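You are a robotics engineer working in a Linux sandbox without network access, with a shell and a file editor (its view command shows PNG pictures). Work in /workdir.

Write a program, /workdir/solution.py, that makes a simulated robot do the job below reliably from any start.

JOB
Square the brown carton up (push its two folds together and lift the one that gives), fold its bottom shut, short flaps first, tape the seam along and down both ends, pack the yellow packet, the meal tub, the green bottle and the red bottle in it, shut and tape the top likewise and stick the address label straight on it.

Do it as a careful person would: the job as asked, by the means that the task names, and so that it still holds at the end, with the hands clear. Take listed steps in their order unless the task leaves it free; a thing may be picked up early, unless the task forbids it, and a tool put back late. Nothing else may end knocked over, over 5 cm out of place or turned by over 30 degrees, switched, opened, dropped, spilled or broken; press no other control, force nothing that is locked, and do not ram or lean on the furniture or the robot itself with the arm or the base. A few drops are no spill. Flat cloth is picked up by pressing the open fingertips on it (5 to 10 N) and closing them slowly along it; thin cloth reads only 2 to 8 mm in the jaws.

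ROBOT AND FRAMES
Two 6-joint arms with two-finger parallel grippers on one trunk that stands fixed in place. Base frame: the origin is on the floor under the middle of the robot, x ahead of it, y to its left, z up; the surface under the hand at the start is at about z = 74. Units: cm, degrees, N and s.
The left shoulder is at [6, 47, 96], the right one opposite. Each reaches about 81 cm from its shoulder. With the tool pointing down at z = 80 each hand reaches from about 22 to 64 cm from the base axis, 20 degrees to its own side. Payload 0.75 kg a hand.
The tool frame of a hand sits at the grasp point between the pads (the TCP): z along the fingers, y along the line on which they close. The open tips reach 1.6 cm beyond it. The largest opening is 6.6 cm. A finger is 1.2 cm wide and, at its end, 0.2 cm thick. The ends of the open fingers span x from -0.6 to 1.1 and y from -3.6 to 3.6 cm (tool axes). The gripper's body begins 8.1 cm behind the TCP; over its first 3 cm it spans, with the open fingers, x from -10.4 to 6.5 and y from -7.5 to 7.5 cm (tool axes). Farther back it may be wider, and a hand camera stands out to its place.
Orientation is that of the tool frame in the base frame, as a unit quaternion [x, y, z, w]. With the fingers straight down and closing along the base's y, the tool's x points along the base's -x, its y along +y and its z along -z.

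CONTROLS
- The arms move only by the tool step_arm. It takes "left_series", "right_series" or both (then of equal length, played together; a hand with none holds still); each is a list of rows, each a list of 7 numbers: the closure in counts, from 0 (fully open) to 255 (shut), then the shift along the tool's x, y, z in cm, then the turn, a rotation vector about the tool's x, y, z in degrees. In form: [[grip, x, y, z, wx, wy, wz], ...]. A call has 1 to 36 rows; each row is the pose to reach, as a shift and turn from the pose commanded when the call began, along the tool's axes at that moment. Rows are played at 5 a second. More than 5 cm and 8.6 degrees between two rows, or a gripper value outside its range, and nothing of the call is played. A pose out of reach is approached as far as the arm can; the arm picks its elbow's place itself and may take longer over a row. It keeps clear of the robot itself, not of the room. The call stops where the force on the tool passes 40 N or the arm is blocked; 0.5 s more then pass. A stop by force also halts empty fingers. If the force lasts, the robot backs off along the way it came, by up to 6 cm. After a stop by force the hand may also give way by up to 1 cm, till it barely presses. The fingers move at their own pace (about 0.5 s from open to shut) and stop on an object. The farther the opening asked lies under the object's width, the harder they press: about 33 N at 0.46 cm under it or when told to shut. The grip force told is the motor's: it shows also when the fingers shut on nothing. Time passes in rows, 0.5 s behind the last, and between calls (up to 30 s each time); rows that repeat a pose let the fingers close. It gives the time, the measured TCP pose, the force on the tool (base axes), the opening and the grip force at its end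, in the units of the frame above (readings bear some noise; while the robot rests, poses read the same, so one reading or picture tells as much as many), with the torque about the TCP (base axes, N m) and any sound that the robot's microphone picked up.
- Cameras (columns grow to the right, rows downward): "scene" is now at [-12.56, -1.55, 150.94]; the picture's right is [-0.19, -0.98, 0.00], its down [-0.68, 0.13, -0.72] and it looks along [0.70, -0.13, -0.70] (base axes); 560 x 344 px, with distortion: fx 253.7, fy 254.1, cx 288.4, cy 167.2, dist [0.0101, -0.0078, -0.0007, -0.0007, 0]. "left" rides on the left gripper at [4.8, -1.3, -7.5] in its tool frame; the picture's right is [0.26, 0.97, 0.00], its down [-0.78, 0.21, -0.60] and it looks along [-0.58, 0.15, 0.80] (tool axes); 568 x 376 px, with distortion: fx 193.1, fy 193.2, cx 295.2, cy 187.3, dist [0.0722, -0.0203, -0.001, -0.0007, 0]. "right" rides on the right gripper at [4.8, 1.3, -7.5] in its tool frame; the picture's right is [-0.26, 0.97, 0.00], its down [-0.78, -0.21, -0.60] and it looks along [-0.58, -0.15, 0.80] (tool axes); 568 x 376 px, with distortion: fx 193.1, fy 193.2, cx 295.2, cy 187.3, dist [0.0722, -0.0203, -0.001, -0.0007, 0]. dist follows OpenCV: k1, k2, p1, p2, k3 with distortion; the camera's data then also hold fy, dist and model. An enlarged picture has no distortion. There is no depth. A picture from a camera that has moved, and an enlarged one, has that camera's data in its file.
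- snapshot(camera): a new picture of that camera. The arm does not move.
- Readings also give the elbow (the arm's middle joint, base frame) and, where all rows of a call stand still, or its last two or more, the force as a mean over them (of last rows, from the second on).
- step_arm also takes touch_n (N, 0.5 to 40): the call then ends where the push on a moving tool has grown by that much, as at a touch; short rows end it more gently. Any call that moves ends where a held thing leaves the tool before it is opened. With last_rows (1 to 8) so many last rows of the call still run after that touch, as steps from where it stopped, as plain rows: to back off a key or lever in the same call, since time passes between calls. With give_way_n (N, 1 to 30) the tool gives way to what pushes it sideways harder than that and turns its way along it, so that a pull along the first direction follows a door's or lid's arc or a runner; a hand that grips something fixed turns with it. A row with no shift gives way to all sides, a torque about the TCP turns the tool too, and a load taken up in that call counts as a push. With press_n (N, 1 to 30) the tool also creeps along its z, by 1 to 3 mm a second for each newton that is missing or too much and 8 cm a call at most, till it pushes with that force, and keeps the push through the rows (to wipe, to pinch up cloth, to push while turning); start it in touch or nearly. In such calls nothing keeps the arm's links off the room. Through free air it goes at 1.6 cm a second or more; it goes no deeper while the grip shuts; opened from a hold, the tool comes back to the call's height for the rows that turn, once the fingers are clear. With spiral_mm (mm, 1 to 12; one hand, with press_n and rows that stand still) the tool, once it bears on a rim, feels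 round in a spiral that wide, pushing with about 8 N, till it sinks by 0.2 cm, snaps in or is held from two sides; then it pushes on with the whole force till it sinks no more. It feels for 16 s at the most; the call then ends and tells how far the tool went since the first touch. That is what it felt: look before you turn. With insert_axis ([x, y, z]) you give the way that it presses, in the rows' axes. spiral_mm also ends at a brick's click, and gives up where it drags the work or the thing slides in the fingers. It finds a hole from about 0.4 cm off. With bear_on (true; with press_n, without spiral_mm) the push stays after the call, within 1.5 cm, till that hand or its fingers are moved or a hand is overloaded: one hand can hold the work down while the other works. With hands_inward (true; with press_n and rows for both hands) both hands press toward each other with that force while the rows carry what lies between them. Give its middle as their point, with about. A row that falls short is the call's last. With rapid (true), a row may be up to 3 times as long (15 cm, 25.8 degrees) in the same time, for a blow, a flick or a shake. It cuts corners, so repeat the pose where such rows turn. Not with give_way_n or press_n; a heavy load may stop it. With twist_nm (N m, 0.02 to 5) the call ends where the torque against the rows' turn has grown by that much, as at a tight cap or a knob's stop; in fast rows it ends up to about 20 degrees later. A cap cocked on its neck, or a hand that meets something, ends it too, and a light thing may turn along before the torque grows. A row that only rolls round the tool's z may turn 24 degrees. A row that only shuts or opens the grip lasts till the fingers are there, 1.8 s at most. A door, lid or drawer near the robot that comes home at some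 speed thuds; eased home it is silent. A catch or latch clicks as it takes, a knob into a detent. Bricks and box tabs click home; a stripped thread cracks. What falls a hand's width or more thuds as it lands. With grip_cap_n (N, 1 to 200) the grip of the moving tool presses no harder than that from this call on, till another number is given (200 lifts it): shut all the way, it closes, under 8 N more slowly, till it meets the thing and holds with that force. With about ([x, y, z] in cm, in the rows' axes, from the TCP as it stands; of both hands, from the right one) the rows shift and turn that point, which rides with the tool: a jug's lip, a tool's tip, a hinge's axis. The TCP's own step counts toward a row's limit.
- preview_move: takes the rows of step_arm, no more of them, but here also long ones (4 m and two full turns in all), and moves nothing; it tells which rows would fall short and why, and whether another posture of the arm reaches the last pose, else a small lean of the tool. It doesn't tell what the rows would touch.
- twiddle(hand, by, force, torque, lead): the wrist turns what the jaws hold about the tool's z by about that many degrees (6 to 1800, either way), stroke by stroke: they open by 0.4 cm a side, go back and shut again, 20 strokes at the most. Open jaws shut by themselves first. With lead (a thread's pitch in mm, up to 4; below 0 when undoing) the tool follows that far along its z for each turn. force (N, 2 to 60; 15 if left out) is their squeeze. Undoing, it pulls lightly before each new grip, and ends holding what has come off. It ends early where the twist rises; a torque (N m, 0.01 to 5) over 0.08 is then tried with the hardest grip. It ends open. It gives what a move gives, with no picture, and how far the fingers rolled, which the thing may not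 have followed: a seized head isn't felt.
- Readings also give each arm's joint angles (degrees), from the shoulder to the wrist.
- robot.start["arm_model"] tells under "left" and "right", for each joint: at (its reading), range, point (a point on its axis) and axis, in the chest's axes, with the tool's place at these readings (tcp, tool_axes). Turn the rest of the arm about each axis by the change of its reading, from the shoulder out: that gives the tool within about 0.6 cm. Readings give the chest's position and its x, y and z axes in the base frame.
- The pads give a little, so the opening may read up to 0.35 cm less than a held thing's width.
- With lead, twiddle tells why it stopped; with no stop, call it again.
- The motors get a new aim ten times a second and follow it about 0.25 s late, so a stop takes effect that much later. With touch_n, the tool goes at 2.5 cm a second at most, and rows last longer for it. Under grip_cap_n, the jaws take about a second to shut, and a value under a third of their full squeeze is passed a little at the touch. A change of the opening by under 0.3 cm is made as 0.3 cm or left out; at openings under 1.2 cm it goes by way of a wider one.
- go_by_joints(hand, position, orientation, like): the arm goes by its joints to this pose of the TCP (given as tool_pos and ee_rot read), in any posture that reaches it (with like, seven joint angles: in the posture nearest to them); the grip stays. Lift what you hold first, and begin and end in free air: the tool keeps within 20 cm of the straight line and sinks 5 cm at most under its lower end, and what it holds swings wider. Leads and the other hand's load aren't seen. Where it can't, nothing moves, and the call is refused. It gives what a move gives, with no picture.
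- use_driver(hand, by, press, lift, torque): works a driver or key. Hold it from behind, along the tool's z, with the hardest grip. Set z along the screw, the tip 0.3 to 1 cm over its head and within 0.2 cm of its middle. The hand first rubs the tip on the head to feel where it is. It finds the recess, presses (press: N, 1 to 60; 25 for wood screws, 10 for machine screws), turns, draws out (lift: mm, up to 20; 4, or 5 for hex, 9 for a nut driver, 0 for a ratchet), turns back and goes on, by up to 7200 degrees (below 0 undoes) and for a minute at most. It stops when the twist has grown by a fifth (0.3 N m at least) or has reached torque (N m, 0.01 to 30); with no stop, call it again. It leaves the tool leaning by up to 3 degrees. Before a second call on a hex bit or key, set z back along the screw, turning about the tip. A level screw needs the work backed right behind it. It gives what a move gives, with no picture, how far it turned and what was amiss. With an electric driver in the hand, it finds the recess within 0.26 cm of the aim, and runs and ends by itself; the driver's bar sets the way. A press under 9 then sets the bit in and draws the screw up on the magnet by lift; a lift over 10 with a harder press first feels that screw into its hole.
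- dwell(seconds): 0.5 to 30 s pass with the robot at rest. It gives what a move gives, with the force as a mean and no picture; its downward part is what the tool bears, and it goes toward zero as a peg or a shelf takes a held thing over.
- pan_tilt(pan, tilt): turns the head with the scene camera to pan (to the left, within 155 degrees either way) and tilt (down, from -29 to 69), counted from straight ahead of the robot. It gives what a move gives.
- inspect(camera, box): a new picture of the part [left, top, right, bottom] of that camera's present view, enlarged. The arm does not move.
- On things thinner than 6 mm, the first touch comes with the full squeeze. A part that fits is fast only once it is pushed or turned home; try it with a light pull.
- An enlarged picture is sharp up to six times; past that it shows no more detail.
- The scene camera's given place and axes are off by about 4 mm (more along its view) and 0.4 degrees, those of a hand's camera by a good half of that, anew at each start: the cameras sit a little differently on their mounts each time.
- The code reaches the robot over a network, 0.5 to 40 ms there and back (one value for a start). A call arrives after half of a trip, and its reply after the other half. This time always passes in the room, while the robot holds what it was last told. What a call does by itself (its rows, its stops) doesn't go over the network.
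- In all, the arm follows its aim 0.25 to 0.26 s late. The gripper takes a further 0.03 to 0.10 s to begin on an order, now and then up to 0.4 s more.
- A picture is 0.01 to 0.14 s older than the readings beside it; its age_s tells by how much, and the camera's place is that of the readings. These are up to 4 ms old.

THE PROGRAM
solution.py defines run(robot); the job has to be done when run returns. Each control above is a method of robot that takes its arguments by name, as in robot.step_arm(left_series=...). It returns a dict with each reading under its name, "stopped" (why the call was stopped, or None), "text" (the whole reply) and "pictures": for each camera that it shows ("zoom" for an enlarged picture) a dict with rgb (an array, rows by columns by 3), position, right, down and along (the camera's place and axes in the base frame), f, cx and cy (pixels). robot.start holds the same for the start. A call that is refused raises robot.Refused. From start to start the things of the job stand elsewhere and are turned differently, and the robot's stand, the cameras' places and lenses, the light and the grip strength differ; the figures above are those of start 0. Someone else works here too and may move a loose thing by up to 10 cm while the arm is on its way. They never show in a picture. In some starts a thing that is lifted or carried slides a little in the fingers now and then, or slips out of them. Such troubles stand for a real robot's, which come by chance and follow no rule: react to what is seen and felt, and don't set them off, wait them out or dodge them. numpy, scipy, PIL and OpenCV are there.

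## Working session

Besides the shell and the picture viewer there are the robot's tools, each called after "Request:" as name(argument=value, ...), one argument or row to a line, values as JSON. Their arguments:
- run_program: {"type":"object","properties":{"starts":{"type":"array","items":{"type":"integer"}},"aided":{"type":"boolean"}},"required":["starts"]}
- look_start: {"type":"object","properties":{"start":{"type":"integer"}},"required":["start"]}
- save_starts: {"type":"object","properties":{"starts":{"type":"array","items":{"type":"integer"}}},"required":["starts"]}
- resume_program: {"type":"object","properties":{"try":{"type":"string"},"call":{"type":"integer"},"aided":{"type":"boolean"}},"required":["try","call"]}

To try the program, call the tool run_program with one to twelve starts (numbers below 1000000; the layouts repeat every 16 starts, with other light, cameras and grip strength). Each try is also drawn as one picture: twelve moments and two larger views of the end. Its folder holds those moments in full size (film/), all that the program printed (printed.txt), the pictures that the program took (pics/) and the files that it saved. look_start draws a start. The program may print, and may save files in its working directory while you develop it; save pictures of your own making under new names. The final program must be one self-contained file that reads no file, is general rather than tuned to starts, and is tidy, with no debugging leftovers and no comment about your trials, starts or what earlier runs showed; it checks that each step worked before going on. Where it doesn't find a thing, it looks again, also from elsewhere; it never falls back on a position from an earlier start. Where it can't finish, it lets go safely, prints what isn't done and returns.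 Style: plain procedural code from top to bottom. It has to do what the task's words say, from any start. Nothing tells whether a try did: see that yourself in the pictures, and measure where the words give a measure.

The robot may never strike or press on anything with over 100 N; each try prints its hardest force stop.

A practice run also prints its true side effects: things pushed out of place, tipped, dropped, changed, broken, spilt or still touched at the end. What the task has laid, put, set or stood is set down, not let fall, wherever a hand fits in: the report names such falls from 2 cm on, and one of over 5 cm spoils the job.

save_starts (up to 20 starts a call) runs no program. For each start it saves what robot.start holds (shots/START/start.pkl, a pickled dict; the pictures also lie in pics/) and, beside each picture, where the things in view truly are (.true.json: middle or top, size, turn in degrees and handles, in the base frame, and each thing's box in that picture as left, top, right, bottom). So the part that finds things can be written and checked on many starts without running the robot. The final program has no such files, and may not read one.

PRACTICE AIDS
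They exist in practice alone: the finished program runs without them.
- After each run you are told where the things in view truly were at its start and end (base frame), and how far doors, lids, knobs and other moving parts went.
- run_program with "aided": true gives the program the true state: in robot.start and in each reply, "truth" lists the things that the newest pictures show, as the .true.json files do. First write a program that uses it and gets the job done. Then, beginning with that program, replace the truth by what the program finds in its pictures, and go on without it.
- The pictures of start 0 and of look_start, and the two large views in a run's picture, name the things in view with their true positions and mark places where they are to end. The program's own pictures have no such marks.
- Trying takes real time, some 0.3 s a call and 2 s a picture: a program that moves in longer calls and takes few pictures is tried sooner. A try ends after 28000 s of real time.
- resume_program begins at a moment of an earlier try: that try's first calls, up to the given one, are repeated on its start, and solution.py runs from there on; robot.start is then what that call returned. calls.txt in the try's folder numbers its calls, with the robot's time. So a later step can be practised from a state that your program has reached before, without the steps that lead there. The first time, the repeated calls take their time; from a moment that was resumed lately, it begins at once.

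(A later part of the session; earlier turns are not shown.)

```bash
cd /workdir && wc sol/*.py dev/*.py | tail -40
```

```text
    13     34    692 dev/e13.py
    12     29    678 dev/e14.py
    10     32    678 dev/e15.py
     6     26    421 dev/e16.py
    13     50    791 dev/e17.py
    10     28    485 dev/e18.py
    15     47    793 dev/e19.py
    19     44    975 dev/e2.py
    26     86   1850 dev/e20.py
    15     51   1119 dev/e21.py
    23     90   1644 dev/e22.py
     8     17    399 dev/e23.py
    33    127   1925 dev/e24.py
    18     68   1173 dev/e25.py
    15     53    936 dev/e26.py
     5     11    334 dev/e27.py
     3      7    173 dev/e28.py
    11     31    715 dev/e29.py
    25     61   1345 dev/e3.py
    26     87   1727 dev/e4.py
    14     42    839 dev/e5.py
    15     48    784 dev/e6.py
    15     45    678 dev/e7.py
    16     38    780 dev/e8.py
    20     63   1171 dev/e9.py
    17     54   1443 dev/g.py
    39    105   1879 dev/kin.py
   152    602   8215 dev/lib0.py
    17     80   1195 dev/o2.py
    33     92   1817 dev/off.py
    28    144   2389 dev/pose_sel.py
    25     72   1339 dev/sag.py
    72    319   5008 dev/shim.py
    19     71   1280 dev/stiff.py
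    17     74   1254 dev/t1.py
     3      8    158 dev/x1.py
     2      3     30 dev/x2.py
    11     40    694 dev/x3.py
     2      5     51 dev/x4.py
  2229   9874 119699 total
```

```bash
cd /workdir && cat sol/a_base.py
```

```text
"""Erects the carton, tapes its bottom, packs it, tapes its top and labels it.

A pose is (position, rotation matrix) of a TCP, in cm, in the base frame as
corrected by calibrate(). Angles are in degrees, forces in N.
"""
import itertools

import cv2
import numpy as np
from scipy.spatial import cKDTree
from scipy.spatial.transform import Rotation

X, Y, Z = np.eye(3)
TABLE = 74.0
HANDS = ('left', 'right')
SHOULDER = {'left': np.array([6., 47, 96]), 'right': np.array([6., -47, 96])}
MIRROR = {'left': np.array([-1, 1, 1, -1, 1, -1]), 'right': np.ones(6)}
UPPER_ARM, FOREARM, HAND, ELBOW_OFFSET = 30.58, 30.0, 19.97, 11.24
JOINT_MIN = np.array([-174, -103, 3, -174, 0, -174])
JOINT_MAX = np.array([174, 69.5, 177, 174, 125, 174])
COMPLIANCE = np.array([.55, .22, .25, .73, 1.55, 5.5]) / 100    # degrees per N cm
FRICTION_LAG = np.array([.2, .5, .45, .1, .1, .25])
REST = np.array([-15, -20, 115, 0, 85, 0])
OPEN = 6.6
NO_LOAD = (0, (0, 0, 0))    # a held thing's weight, and its middle in the tool frame
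DOWN = np.diag([-1., 1, -1])

ROBOT = []      # the robot, while run() runs
STATE = {}      # newest readings, both arms' commands and what is known of the work


def require(condition, what):
    """Gives the job up unless the condition holds."""
    if not condition:
        raise RuntimeError(what)


# ---------------------------------------------------------------- geometry

def norm(v):
    return np.linalg.norm(v, axis=-1)


def unit(v):
    v = np.asarray(v, float)
    return v / norm(v)[..., None]


def turn(vector):
    return cv2.Rodrigues(np.radians(np.asarray(vector, float)))[0]


def turn_vector(matrix):
    return Rotation.from_matrix(matrix).as_rotvec(degrees=True)


def wrap(angle, period=360):
    return (angle + period / 2) % period - period / 2


def frame(z, x=None, y=None):
    """Tool axes with the fingers along z and the x or y axis as near as can be to the given one."""
    z = unit(z)
    x = np.cross(y, z) if x is None else np.asarray(x, float)
    x = unit(x - z * (x @ z))
    return np.c_[x, np.cross(z, x), z]


def lean(to_x, to_y, x=None, y=None):
    """Tool axes pointing down, the wrist leaning by these angles towards x and y."""
    return frame([-np.tan(np.radians(to_x)), -np.tan(np.radians(to_y)), -1], x, y)


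def tip_at(point, axes):
    return np.asarray(point, float) - axes @ [.25, 0, 1.6], axes


def shifted(pose, shift):
    return pose[0] + shift, pose[1]


def backed(pose, distance):
    return shifted(pose, -distance * pose[1][:, 2])


def swung(pose, pivot, vector):
    rotation = turn(vector)
    return pivot + rotation @ (pose[0] - pivot), rotation @ pose[1]


def placed(points, pose):
    return pose[0] + np.asarray(points, float) @ pose[1].T


def arm_chain(hand, q):
    """The six joint axes, a point on each, and the tool pose."""
    waist = turn(q[0] * Z)
    fore = waist @ turn((q[1] + q[2]) * Y)
    rolled = fore @ turn(q[3] * Z)
    tool = rolled @ turn(q[4] * Y) @ turn(q[5] * Z)
    shoulder = SHOULDER[hand]
    elbow = shoulder + UPPER_ARM * waist @ turn((q[1] + ELBOW_OFFSET) * Y)[:, 2]
    wrist = elbow + FOREARM * fore[:, 2]
    axes = np.array([Z, waist[:, 1], waist[:, 1], fore[:, 2], rolled[:, 1], tool[:, 2]])
    points = np.array([shoulder, shoulder, elbow, wrist, wrist, wrist])
    return axes, points, (wrist + HAND * tool[:, 2], tool)


def pose_of(hand, q):
    return arm_chain(hand, q)[2]


def joints_of(hand, pose):
    """Joint angles for a pose; the arm is stretched towards a pose that is too far."""
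    wrist = pose[0] - HAND * pose[1][:, 2] - SHOULDER[hand]
    span = min(norm(wrist), UPPER_ARM + FOREARM - .15)
    slope = np.degrees(np.arctan2(norm(wrist[:2]), wrist[2]))
    spare = (UPPER_ARM ** 2 - FOREARM ** 2) / span
    upper = slope - np.degrees(np.arccos((span + spare) / (2 * UPPER_ARM))) - ELBOW_OFFSET
    fore = slope + np.degrees(np.arccos((span - spare) / (2 * FOREARM)))
    waist = np.degrees(np.arctan2(wrist[1], wrist[0]))
    m = (turn(waist * Z) @ turn(fore * Y)).T @ pose[1]
    bend = [np.arctan2(m[1, 2], m[0, 2]), np.arccos(np.clip(m[2, 2], -1, 1)), np.arctan2(m[2, 1], -m[2, 0])]
    return np.r_[waist, upper, fore - upper, np.degrees(bend)]


def reach_margin(hand, pose):
    """Degrees left to the nearest joint limit, to a straight elbow or to a straight wrist."""
    q = joints_of(hand, pose)
    return min((q - JOINT_MIN).min(), (JOINT_MAX - q).min(), q[2] - 30, q[4] - 15)


# ---------------------------------------------------------------- motion

def call(name, **arguments):
    reply = getattr(ROBOT[0], name)(**arguments)
    if 'left_tool_pos' in reply:
        STATE['read'] = {key: value for key, value in reply.items() if key != 'pictures'}
    STATE['heard'] += str(reply.get('heard') or '')
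    return reply


def read_pose(hand):
    read = STATE['read']
    return np.array(read[hand + '_tool_pos']), Rotation.from_quat(read[hand + '_ee_rot']).as_matrix()


def corrected(hand, q, error):
    """True tool pose for motor angles q, given the joints' zero errors and the shoulder's shift."""
    return shifted(pose_of(hand, q + error[:6]), error[6:9])


def where(hand):
    return corrected(hand, joints_of(hand, read_pose(hand)), STATE[hand]['error'])


def gap(hand):
    return STATE['read'][hand + '_finger_gap']


def goal(hand):
    return STATE[hand]['goal']


def push(hand, force=(0, 0, 0), lever=(0, 0, 0)):
    """From the next move on the soft arm exerts this force, at the lever's end from the TCP."""
    STATE[hand]['wrench'] = np.r_[force, np.cross(lever, force)]


def motor_angles(hand, pose):
    """What to command so that the tool, under its load, truly gets to the pose."""
    arm = STATE[hand]
    q = joints_of(hand, shifted(pose, arm['trim'] - arm['error'][6:9]))
    axes, points, _ = arm_chain(hand, q)
    torque = np.cross(axes, pose[0] - points) @ arm['wrench'][:3] + axes @ arm['wrench'][3:]
    torque += np.cross(axes, placed(arm['load'][1], pose) - points) @ Z * arm['load'][0]
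    q = q - arm['error'][:6] + COMPLIANCE * torque
    arm['lead'] = np.clip(arm['lead'] + q - arm['motors'], -FRICTION_LAG, FRICTION_LAG)
    arm['motors'] = q
    return np.clip(q + arm['lead'], JOINT_MIN, JOINT_MAX)


def rows_between(hand, a, b):
    (p, r), (s, t) = pose_of(hand, a), pose_of(hand, b)
    return max(norm(s - p) / 4.4, norm(turn_vector(r.T @ t)) / 7.6, abs(b - a)[:6].max() / 14)


def split_rows(a, b):
    """Rows of motor angles from a to b, each short enough for the robot."""
    if max(rows_between(hand, a[hand], b[hand]) for hand in a) <= 1.1:
        return [b]
    middle = {hand: (a[hand] + b[hand]) / 2 for hand in a}
    return split_rows(a, middle) + split_rows(middle, b)


def play(paths):
    """Plays equally long lists of (position, axes, opening); tells whether they ran to their end."""
    moving = list(paths)
    count = len(paths[moving[0]])
    paths = {hand: paths.get(hand, [goal(hand) + (STATE[hand]['gap'],)] * count) for hand in HANDS}
    rows = [{hand: np.r_[STATE[hand]['sent'], STATE[hand]['gap']] for hand in HANDS}]
    for k in range(count):
        row = {hand: np.r_[motor_angles(hand, path[k]), path[k][2]] for hand, path in paths.items()}
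        rows += split_rows(rows[-1], row)
    rows = rows[1:]
    while rows:
        part, series = rows[:36], {}
        for hand in HANDS:
            origin, axes = pose_of(hand, STATE[hand]['sent'])
            series[hand + '_series'] = []
            for row in part:
                p, r = pose_of(hand, row[hand])
                closure = float(np.clip((OPEN - row[hand][6]) / OPEN * 255, 0, 255))
                series[hand + '_series'].append([closure, *(axes.T @ (p - origin)).tolist(),
                                                 *turn_vector(axes.T @ r).tolist()])
        stopped = call('step_arm', **series)['stopped']
        done = len(part)
        if stopped and 'row ' in stopped:
            done = min(done, int(stopped.split('row ')[1].split()[0].strip(':,')))
        for hand in HANDS:
            STATE[hand]['gap'] = part[done - 1][hand][6]
            STATE[hand]['sent'] = joints_of(hand, read_pose(hand)) if stopped else part[-1][hand][:6]
        if stopped and 'left the tool' not in stopped:
            for hand in moving:
                STATE[hand].update(goal=where(hand), trim=np.zeros(3))
            return False
        rows = rows[done:] or (rows[-1:] if stopped and len(rows) > 1 else [])
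    for hand in moving:
        STATE[hand]['goal'] = paths[hand][-1][:2]
    return True


def between(hand, a, b, shares):
    """Poses on the line from a to b; wide turns go the way that the wrist's joints allow."""
    qa, qb = joints_of(hand, a), joints_of(hand, b)
    vector = turn_vector(a[1].T @ b[1])
    wide = norm(vector) > 30 and abs(qb - qa)[3:].max() > 45
    return [(a[0] + (b[0] - a[0]) * t,
             pose_of(hand, qa + (qb - qa) * t)[1] if wide and t < 1 else a[1] @ turn(vector * t),
             a[2] + (b[2] - a[2]) * t) for t in shares]


def move(step=4., swing=7., wait=0, **ways):
    """Moves one or both hands through poses (each may carry an opening), step cm and swing degrees a row."""
    ways = {hand: way if isinstance(way, list) else [way] for hand, way in ways.items()}
    paths = {hand: [goal(hand) + (STATE[hand]['gap'],)] for hand in ways}
    for k in range(max(map(len, ways.values()))):
        legs, count = {}, 1
        for hand, way in ways.items():
            start = paths[hand][-1]
            legs[hand] = start, (way[min(k, len(way) - 1)] + start[2:])[:3]
            rough = between(hand, *legs[hand], np.linspace(0, 1, 5))
            angle = sum(norm(turn_vector(a[1].T @ b[1])) for a, b in zip(rough, rough[1:]))
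            count = max(count, int(np.ceil(max(norm(rough[-1][0] - start[0]) / step, angle / swing))))
        for hand in ways:
            paths[hand] += between(hand, *legs[hand], np.arange(1, count + 1) / count)
    return play({hand: path[1:] + path[-1:] * wait for hand, path in paths.items()})


def grip(**gaps):
    return move(wait=3, **{hand: goal(hand) + (opening,) for hand, opening in gaps.items()})


def correct(hand, axes=(1, 1, 1), limit=1.5, point=(0, 0, 0)):
    """Trims the coming moves by what a point of the tool now lags behind its goal."""
    lag = (placed(point, goal(hand)) - placed(point, where(hand))) * axes
    STATE[hand]['trim'] = np.clip(STATE[hand]['trim'] + .8 * lag, -limit, limit)
    return norm(lag)


def settle(hand):
    if correct(hand) > .25:
        move(**{hand: goal(hand)})


def relax(*hands):
    for hand in hands:
        STATE[hand]['trim'] = np.zeros(3)
        push(hand)


def rest(*hands):
    """Takes hands that are clear of the work out of the head camera's view."""
    relax(*hands)
    move(**{hand: pose_of(hand, REST * MIRROR[hand]) + (OPEN,) for hand in hands})


def travel(hand, pose, over=None):
    """Moves a free hand to the pose, crossing the table no lower than the given height."""
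    over = STATE['clear'] if over is None else over
    relax(hand)
    way = [shifted(end, (over - end[0][2]) * Z) for end in (goal(hand), pose) if end[0][2] < over]
    far = norm((goal(hand)[0] - pose[0])[:2]) > 12
    require(move(wait=1, **{hand: (way if far else []) + [pose]}), 'an arm met something on its way')


def withdraw(hand):
    travel(hand, shifted(goal(hand), max(STATE['clear'] - goal(hand)[0][2], 0) * Z))
    rest(hand)


def steer(steps, swing=5., down=.7):
    """Moves loaded hands through steps ({hand: pose}), making up for their lag after each."""
    for step in steps:
        move(1, swing, **step)
        for hand in step:
            correct(hand, limit=3)
            STATE[hand]['trim'][2] = np.clip(STATE[hand]['trim'][2], -down, 1.5)


def begin(robot):
    ROBOT[:] = [robot]
    STATE.clear()
    STATE.update(read=robot.start, heard='', clear=TABLE + 14, scene_error=np.zeros(6))
    for hand in HANDS:
        q = joints_of(hand, read_pose(hand))
        STATE[hand] = dict(goal=read_pose(hand), gap=OPEN, sent=q, motors=q, lead=np.zeros(6),
                           error=np.zeros(15), load=NO_LOAD)
        relax(hand)
```

```bash
cd /workdir && cat sol/f_tape.py && cat dev/x4.py && cat dev/shim.py && cat mk2.py
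```

```text
# ---------------------------------------------------------------- the tape gun

GUN_GRIP = np.array([-3.8, -1.7, 2.4])      # in the frame of the lying gun, from the table
GUN_AXES = lean(-10, 0, x=-X)
GUN_LOAD = (6, GUN_AXES.T @ [6, 1.5, .5])
GUN_ROLLER = np.array([14.2, -5.05, 2.9])
ROLLER_IN_HAND = GUN_AXES.T @ (GUN_ROLLER - GUN_GRIP)
GUN_NOSE = np.array([14.2, -6.25, 0])
GUN_ASIDE = np.array([52, -67, 8])


def gun_grip(place, axes):
    return placed(GUN_GRIP, on_table(place)), turn(place[2] * Z) @ axes


def grip_gun(axes):
    """Grips the lying gun by its handle and returns where it lies."""
    for _ in range(3):
        place = hover('right', 'tape gun', lambda place: shifted(gun_grip(place, DOWN), 11 * Z) + (OPEN,))
        pose = gun_grip(place, axes)
        move(right=shifted(pose, 4.5 * Z) + (5.5,))
        settle('right')
        move(1, right=pose)
        settle('right')
        grip(right=0)
        if 1.8 < gap('right') < 2.6:
            return place
        grip(right=OPEN)
        withdraw('right')
    require(False, 'the tape gun could not be gripped')


def slide_gun(place):
    """Slides the gripped gun over the table."""
    move(1, right=shifted(goal('right'), .8 * Z))
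    move(2, 4, right=shifted(gun_grip(place, DOWN), .8 * Z))
    move(1, right=gun_grip(place, DOWN))


def release_gun():
    grip(right=5.5)
    move(2, right=shifted(goal('right'), 8 * Z))
    withdraw('right')


def gun_raising(place):
    """Poses that roll the gun upright with its nose on the table; lifted flat it would sag in the fingers."""
    nose, axes = placed(GUN_NOSE, on_table(place)), on_table(place)[1]
    return [shifted(swung(swung(gun_grip(place, GUN_AXES), nose, 10 * k * axes[:, 0]), nose, 2.5 * k * axes[:, 1]),
                    [0, 1.4 * k, .3]) for k in range(10)]


def roller_at(along, height, tilt, side=0.):
    """Pose with the roller at this point of the box frame and the handle tilted towards the robot."""
    gun = box_frame()[1] @ turn((90 - tilt) * Y) @ turn(90 * X)
    return placed([along, side, height], box_frame()) + gun @ (GUN_GRIP - GUN_ROLLER), gun @ GUN_AXES


def raise_gun():
    place = grip_gun(GUN_AXES)
    STATE['right']['load'] = (GUN_LOAD[0] * .7, (0, 0, 0))
    move(3, 5, right=gun_raising(place))
    STATE['right']['load'] = GUN_LOAD
    move(2, 5, right=[roller_at(20, TABLE + 6 - STATE['height'], 25, -38), roller_at(16, -3, 8, -14)])


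def roll_tape(way, press, step=1.):
    """Runs the roller through (along, height, tilt) points, pressing with a force given in the box frame."""
    poses = [roller_at(*point) for point in way]
    axes = box_frame()[1]
    push('right', axes @ press, poses[-1][1] @ ROLLER_IN_HAND)
    push('left', axes @ [2 - press[0], 0, -11])
    require(move(step, 4, right=poses), 'the tape gun got stuck')
    correct('right', 1 - abs(unit(press)), point=ROLLER_IN_HAND)
    gs(way[-1])


def tape_seam():
    """Tapes up the far end, along the seam and down the near end, and cuts the tape there."""
    end, top = LONG / 2 + BOARD + 1.2, 2.
    move(2, wait=1, right=roller_at(end + 2, -5, 7))
    correct('right', point=ROLLER_IN_HAND)
    move(.5, right=roller_at(end, -5, 7))
    STATE['heard'] = ''
    roll_tape([(end, -5, 7)] * 5, [-3.5, 0, 0])
    roll_tape([(end, -2.5, 7)], [-3.5, 0, 0], .4)
    roll_tape([(end, .4, 7)], [-3.5, 0, 0], .4)
    roll_tape([(end - .4, 1.5, 8)], [-2.5, 0, -3], .4)
    roll_tape([(end - 1.4, top, 9), (9, top, 10)], [-1, 0, -6], .4)
    roll_tape([(6, top, 12)], [-1, 0, -7])
    roll_tape([(3, top, 14)], [-1, 0, -7])
    relax('left')
    beside = on_box([-1.5, 5.5, .6], lean(-10, 45, y=X))
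    move(2, left=[shifted(goal('left'), 3 * Z), shifted(beside, 3 * Z)])
    move(1, left=beside)
    tr(); snapshot('left')
    for along, tilt in (-1, 18), (-5, 24), (-8.5, 32), (1.4 - end, 44):
        roll_tape([(along, top, tilt)], [-1, 0, -7])
    roll_tape([(.4 - end, 1.4, 54)], [3.5, 0, -4.5], .4)
    roll_tape([(-end, .4, 62), (-end, -1, 65)], [5, 0, -1], .4)
    mark('B')
    roll_tape([(-end, -4.5, 65)], [5, 0, -1], .6)
    zoom([33,-8,90],14)
    for tilt in (50,42,36,30,24,18):
        roll_tape([(-end, -4.5, tilt)], [5, 0, -1], .6)
        if 'snap' in STATE['heard']: break
    zoom([33,-8,90],14)
    relax('right'); move(1,right=[roller_at(-17,-4,30),roller_at(-18,-2,30,-8)]); gs(); zoom([38,-8,90],18)


def main():
    raise_gun(); gs('up'); tape_seam()
# ---- debug shim
import pickle, time, builtins, traceback
np.set_printoptions(precision=2,suppress=True,linewidth=200)
def print(*a): builtins.print(*a,file=open('out.txt','a'))
DBG={'n':0,'truth':{},'log':[],'states':{},'tag':None}
_call=call
def call(name,**kw):
    DBG['states'][DBG['n']]=pickle.dumps((dict(STATE,read={k:v for k,v in STATE['read'].items() if k!='pictures'}),DBG['truth']))
    r=_call(name,**kw); DBG['n']+=1; n=DBG['n']
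    DBG['truth'].update({e['name']:dict(e,n=n) for e in r.get('truth') or []})
    fr=[f'{f.name}:{f.lineno}' for f in traceback.extract_stack()[:-1] if f.name not in('play','move','run','main','<module>','wrapper') and 'solution' in f.filename]
    DBG['log'].append((n,name,kw,{k:v for k,v in r.items() if k!='pictures'},fr))
    if r.get('stopped') and 'left the tool' not in r['stopped']: print('STOP',n,fr,r['stopped'][11:90])
    if 'out of reach' in r.get('text',''): print('SHORT',n,fr,r['text'].split('out of reach')[1].split('\n')[0][35:])
    if r.get('heard') and r['heard']!='rip': print('HEARD',n,r['heard'])
    return r
_make_view=make_view
def make_view(p,hand=None):
    v=_make_view(p,hand); n=DBG['n']; v['n']=n
    cv2.imwrite(f'v{n:03d}.png',v['rgb'][...,::-1]); pickle.dump(dict(v,rgb=None,truth=DBG['truth']),open(f'v{n:03d}.pk','wb')); return v
_play=play
def play(paths):
    for h,path in paths.items():
        m,k=min((reach_margin(h,p),k) for k,p in enumerate(path))
        if m<0: print('REACH',h,DBG['n']+1,[f'{f.name}:{f.lineno}' for f in traceback.extract_stack() if f.name not in('play','move','grip')][-1],joints_of(h,path[k]).round(),round(float(norm(path[k][0]-HAND*path[k][1][:,2]-SHOULDER[h])),1))
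    return _play(paths)
def mark(name): print('MARK',name,DBG['n'],STATE['read']['t'])
def sh(tag='',hands=HANDS):
    print(tag,DBG['n'],*[f"{h[0]} {where(h)[0].round(1)} e{(where(h)[0]-goal(h)[0]).round(1)} F{np.round(STATE['read'][h+'_force']).astype(int)} g{gap(h)}" for h in hands])
def lagforce(h):
    q=joints_of(h,read_pose(h)); ax,pt,P=arm_chain(h,q); J=np.cross(ax,P[0]-pt); w=COMPLIANCE/FRICTION_LAG
    return np.linalg.lstsq(J*w[:,None],(STATE[h]['sent']-q)/FRICTION_LAG,rcond=None)[0]
def tr(tag=''):
    o=[]
    for k,e in DBG['truth'].items():
        if e['n']<DBG['n']: continue
        k=k.replace('brown carton ','')
        if 'now' in e and ('wall' in k and 'left' not in k or 'flap' in k and abs(e['now'])<2): pass
        elif 'now' in e: o.append(''.join(w[0] for w in k.split()[:2])+'=%d'%e['now'])
        elif k=='brown carton': o.append(f"ton {e['centre']} y{e['yaw']:.0f} t{e['tilt']}")
    print(tag,DBG['n'],' '.join(sorted(o)))
_run=globals().get('run')
def run(robot):
    t=time.time()
    try:
        if RESUME:
            ROBOT[:]=[robot]; DBG['n']=RESUME[0]; s,DBG['truth']=pickle.loads(RESUME[1]); STATE.update(s); [STATE[h].setdefault('load',NO_LOAD) for h in HANDS]
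        elif 'main' in globals(): begin(robot)
        main() if 'main' in globals() else _run(robot)
    except Exception: print("Error",[f"{f.name}:{f.lineno}" for f in traceback.extract_tb(__import__("sys").exc_info()[2])][2:],traceback.format_exc().splitlines()[-1])
    finally:
        DBG['states'][DBG['n']]=pickle.dumps((STATE,DBG['truth'])); pickle.dump(DBG['states'],open('states.pkl','wb')); pickle.dump(DBG['log'],open('log.pkl','wb')); print('END',DBG['n'],'real',round(time.time()-t))
def tbox():
    T=DBG['truth']; w=[T[k] for k in('brown carton','brown carton back wall','brown carton left wall','brown carton right wall') if k in T]
    if len(w)<4: w=w[:2]*2
    a,b=sorted((w[:2],w[2:]),key=lambda p:-min(e['n'] for e in p))[0]
    c=(np.array(a['centre'])+b['centre'])/2; d=np.array(a['centre'])-b['centre']
    yaw=a['yaw'] if a is w[0] else np.degrees(np.arctan2(d[1],d[0])); return np.r_[c[:2],wrap(yaw,180)],DBG['n']-min(a['n'],b['n'])
_see_box=see_box
def see_box(*a,**k):
    try: return _see_box(*a,**k)
    finally:
        if DBG['truth']: t,age=tbox(); tr(f"see {STATE['box'][:4].round(1)}{STATE['box'][4:].round().astype(int)} err{(STATE['box'][:3]-t).round(1)}"+'old'*(age>0))
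        else: print('see',DBG['n'],STATE['box'].round(1))
TN={'label':'address label','tape gun':'red tape gun'}
_hover=hover
def hover(hand,name,*a):
    p=_hover(hand,name,*a); e=DBG['truth'].get(TN.get(name,name))
    print('hover',DBG['n'],name,p.round(1),*(['err',(p[:2]-e['centre'][:2]).round(1),round(wrap(p[2]-e['yaw'],90))*(name in YAWS)] if e else [])); return p
def gs(tag=''):
    c,C=box_frame(); p,R=where('right'); G=R@GUN_AXES.T; e=DBG['truth'].get('red tape gun'); r=STATE['read']
    print(tag,DBG['n'],'rol',(C.T@(p+G@(GUN_ROLLER-GUN_GRIP)-c)).round(1),'phi',round(np.degrees(np.arctan2(G[:,0]@C[:,0],-G[2,0]))),*(['inh',(G.T@(np.array(e['centre'])-p)+GUN_GRIP-[0,0,2.9]).round(1),'t',e['tilt'],'box',(tbox()[0]-STATE['box'][:3]).round(1)] if e else []),'F',(C.T@r['right_force']).round().astype(int),'T',round(C[:,1]@r['right_wrist_torque'],2),'g',gap('right'),r.get('heard') or '')
# mk2.py [exp.py ...] [RUN:CALL | RUN_startN:CALL] | final : builds solution.py from sol/*.py
import sys,glob,pickle
src=''.join(open(f).read() for f in sorted(glob.glob('/workdir/sol/*.py')))
if 'final' not in sys.argv:
    st=None
    for a in sys.argv[1:]:
        if ':' in a:
            r,n=a.split(':'); st=(int(n),pickle.load(open(glob.glob(f'/workdir/runs/{r if "_" in r else r+"*"}/states.pkl')[0],'rb'))[int(n)])
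    src+=open('/workdir/dev/shim.py').read()+''.join(open(a).read() for a in sys.argv[1:] if a.endswith('.py'))+'RESUME=%r\n'%(st,)
open('/workdir/solution.py','w').write(src)
```

```bash
cd /workdir && cat sol/d_carton.py sol/e_flaps.py
```

```text
# ---------------------------------------------------------------- squaring the carton up

FOLD_SPOT = np.array([44, -7, 0])       # where the flat carton's left fold is brought: x, y, yaw
BOX_SPOT = np.array([42.5, -8.5, -7])    # where the carton stands to be shut and taped


def carried(pose, place, target):
    """The pose after what lies at place (x, y, yaw) has been moved to the target."""
    origin = on_table(place)[0]
    return shifted(swung(pose, origin, (target[2] - place[2]) * Z), on_table(target)[0] - origin)


def slide_flat_carton():
    """Slides the flat carton to where both hands have room at its folds, and returns its place."""
    for _ in range(4):
        place = find('flat carton')
        if (abs(place - FOLD_SPOT) < [2.5, 2.5, 7]).all():
            return place
        spot = tip_at(placed([0, -18.5, 1.1], on_table(place)), turn(place[2] * Z) @ DOWN)
        travel('right', shifted(spot, 3 * Z) + (OPEN,))
        move(1, right=spot)
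        push('right', -8 * Z)
        move(wait=1, right=spot)
        move(1.2, 2, right=carried(spot, place, FOLD_SPOT + .1 * (FOLD_SPOT - place)))
        relax('right')
        move(1, right=shifted(where('right'), 3 * Z))
        withdraw('right')
    require(False, 'the flat carton could not be slid into place')


def right_fold(place, angle, radius=SHORT, up=.3):
    """Right fingertips in the right fold, with the wall under it at this angle."""
    point = -LONG * Y + turn(-angle * X) @ [0, -radius, 0] + up * Z
    return tip_at(placed(point, on_table(place)), turn(place[2] * Z) @ lean(0, -30, y=-X))


def roll_fold(place, angles, inward, down, **left):
    """Takes the right fold through the angles, pressing along its wall and downward."""
    force = turn(place[2] * Z) @ turn(-np.mean(angles) * X) @ Y * inward - down * Z
    push('right', force)
    if left:
        push('left', -1.1 * force * [1, 1, 0] - [0, 1, 3])
    move(1.6, right=[right_fold(place, angle) for angle in angles], **left)


def open_carton(place):
    """Pushes the two folds together and lifts the right one until the walls stand upright."""
    def left(out, up):
        return tip_at(placed([0, out, up], on_table(place)), turn(place[2] * Z) @ lean(-12, 40, x=-X))

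    move(left=[left(0, 18) + (0,), left(1.5, 3)],
         right=[right_fold(place, 0, 17, 18) + (OPEN,), right_fold(place, 0, 17, 3)])
    for hand in HANDS:
        correct(hand)
    move(1, left=left(1.5, 0), right=right_fold(place, 0, 17, .1))
    for angles in (0, 0, 0), (4, 8, 12, 16, 20), (25, 30, 35, 40), (46, 52, 58, 64), (70, 76, 82), (87, 92):
        roll_fold(place, angles, np.interp(angles[0], [0, 70], [13, 8]), 0, left=left(0, 0))
    relax('left')
    move(2, left=[left(2, 1), left(8, 20)])
    rest('left')


def overbend_walls(place, seconds):
    """Holds the walls far past square for a while, since the creases spring back, and lets them go."""
    for angles in (98, 104, 110), (116, 122), (128, 133, 137):
        roll_fold(place, angles, 4, 5)
    call('dwell', seconds=seconds)
    roll_fold(place, range(132, 99, -3), 3, 5)
    roll_fold(place, range(99, 93, -1), 3, 0)
    relax('right')
    move(.3, right=right_fold(place, 92, 17))
    move(right=right_fold(place, 80, 21))
    rest('right')


def square_up():
    """Turns the flat carton into a square tube that lies on its side, and returns its place."""
    place = slide_flat_carton()
    open_carton(place)
    seconds = 24
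    for _ in range(4):
        overbend_walls(place, seconds)
        place = see_lying(place)
        tr(place)
        if place[3] > 88.5:
            break
        require(place[3] > 20, 'the carton did not open')
        seconds = float(np.clip(3 * (91 - place[3]), 5, 25))
        travel('right', right_fold(place, place[3] - 10, 18), TABLE + 22)
        move(1, right=right_fold(place, place[3] - 10, 15.2))
        settle('right')
        for angle in np.arange(place[3] - 6, 93, 6):
            roll_fold(place, angle + np.arange(3) * 2, 7 * (angle > place[3]), 0)
    return place


def stand_up(place):
    """Takes the lying tube by its upper sheet and stands it on its top flaps."""
    table, angle = on_table(place), np.radians(place[3])
    pinch = (placed([-1.4 - DEEP / 2, -LONG / 2 - SHORT * np.cos(angle), SHORT * np.sin(angle) + .55], table),
             table[1] @ frame(X, x=-Y))
    travel('right', shifted(backed(pinch, 10), [0, -8, 10]) + (5,))
    move(right=backed(pinch, 10))
    settle('right')
    move(2, right=pinch)
    grip(right=0)
    if gap('right') < .15:
        grip(right=5)
        move(2, right=backed(pinch, 10))
        withdraw('right')
        return False
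    standing_at = placed([0, -SHORT / 2, DEEP + FLAP + 1.8], on_table(BOX_SPOT))

    def lifted(share):
        pitch = np.radians(90 * share)
        point = pinch[0] + share * (np.r_[BOX_SPOT[:2] + [8, -6], 0] - pinch[0])
        point[2] = TABLE + 15.6 * np.cos(pitch) + 17.3 * np.sin(pitch) + 3
        return point, turn(place[2] * (1 - share) * Z) @ turn(90 * share * Y) @ frame(X, x=-Y)

    way = [lifted(share) for share in np.linspace(0, 1, 13)]
    middle = np.r_[BOX_SPOT[:2] + [.5, -6], 0]
    way += [swung(way[-1], middle, -yaw * Z) for yaw in range(6, 91, 6)]
    down = standing_at, turn(BOX_SPOT[2] * Z) @ DOWN
    move(right=way + [shifted(down, 2 * Z)], wait=1)
    correct('right')
    move(.5, right=down, wait=1)
    tr()
    grip(right=3)
    move(2, right=shifted(down, 12 * Z))
    STATE.update(box=np.r_[BOX_SPOT, 0, 0, 0, 0, 0], height=TABLE + 17.8, clear=TABLE + 29)
    rest('right')
    see_box()
    return True


# ---------------------------------------------------------------- folding flaps

def about_crease(pose, point, vector):
    """The pose turned about a crease; point and turn are given in the box frame."""
    return swung(pose, placed(point, box_frame()), box_frame()[1] @ vector)


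def flap_point(angle, radius):
    """How far in and how high a fingertip is that folds a flap; it starts near the flap's edge."""
    radius = np.interp(angle, [-20, 0, 45, 80], [6.6, 6.3, radius + .8, radius])
    return radius * np.sin(np.radians(angle)), radius * np.cos(np.radians(angle))


def crease_short_flap(end):
    """Pinches the far (1) or near (-1) short flap and bends it in, since a new crease is stiff."""
    def at(height):
        pose = on_box([end * (LONG + BOARD) / 2, 3.8, height], lean(0, -30, x=-Y))
        return about_crease(pose, end * LONG / 2 * X, -STATE['box'][3] * Z)

    travel('right', backed(at(4.8), 5.5) + (4.5,))
    settle('right')
    move(1.5, right=at(4.8))
    grip(right=0)
    bends = [about_crease(at(4.8), end * LONG / 2 * X, -end * angle * Y) for angle in range(5, 51, 5)]
    move(right=bends + bends[:3:-1])
    grip(right=4.5)
    move(2, right=backed(goal('right'), 7))


def shut_flaps():
    """Folds the short flaps, then the long ones; the left hand is left holding them down."""
    for end in (1, -1):
        crease_short_flap(end)
        withdraw('right')
        see_box([20, 0, 10 - 10 * end, 0])
    mark('creased')

    def near(angle, side=5.8, up=0.):
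        inward, height = flap_point(angle, 4.5)
        return on_box([inward - LONG / 2, side, height + up], lean(-55, 0, x=-X))

    def far(angle, side=2., up=0.):
        inward, height = flap_point(angle, 4.5)
        return on_box([LONG / 2 - inward, side, height + up], lean(0, np.interp(angle, [35, 80], [-36, -14]), x=-Y))

    move(left=near(-20, up=4) + (OPEN,), right=far(-20, up=3) + (0,))
    steer([dict(left=near(-5), right=far(-5))])
    move(left=[near(angle) for angle in range(0, 96, 5)], right=[far(angle) for angle in range(0, 96, 5)])
    sh('95'); tr()
    move(1, right=far(95, 1))
    see_box([90, 0, 85, 0])
    move(.3, wait=2, left=near(93, (SHORT + BOARD) / 2) + (0,))
    corner = goal('left')
    push('left', -5 * Z)
    move(left=[about_crease(corner, [0, SHORT / 2, .4], angle * X) for angle in range(4, 49, 4)])
    sh('48'); tr()

    def right_flap(angle, up=0.):
        inward, height = flap_point(angle, 5.3)
        return on_box([1.5, inward - SHORT / 2, height + .4 + up], lean(15, -20, x=-Y))

    relax('right')
    move(right=[far(60, -1, 8), right_flap(-20, 4) + (5,)])
    see_box([90, 45, 85, 0])
    move(2, right=right_flap(-15))
    hold = where('left')[0], goal('left')[1]
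    for a in ((0, 10, 20), (30, 40, 50), (62, 75, 88)):
        steer([dict(left=hold, right=right_flap(angle)) for angle in a])
    push('right', -7 * Z)
    move(right=right_flap(88))
    see_box([90, 45, 90, 90])
    corner = where('left')[0], goal('left')[1]
    relax('left')
    move(left=[about_crease(corner, [0, SHORT / 2, .4], -angle * X) for angle in range(4, 29, 4)])
    grip(left=3.5)
    move(1.5, left=backed(goal('left'), 11))

    def left_flap(angle, up=0., back=0.):
        inward, height = flap_point(angle, 5)
        return on_box([-5 - back, SHORT / 2 - inward - 2.7, height + .4 + up], lean(-40, 30, x=[-1, .7, 0]))

    move(left=left_flap(-20, 6, 10) + (OPEN,))
    see_box([90, 22, 90, 90])
    move(left=[left_flap(5, 5), left_flap(5)])
    steer([dict(left=left_flap(angle)) for angle in (20, 35, 50, 65, 80, 88)])
    push('left', -9 * Z)
    move(left=left_flap(88))
    sh('held'); tr()
    relax('right')
    move(2, right=shifted(where('right'), 6 * Z))
    withdraw('right')
    see_box([90] * 4)
```

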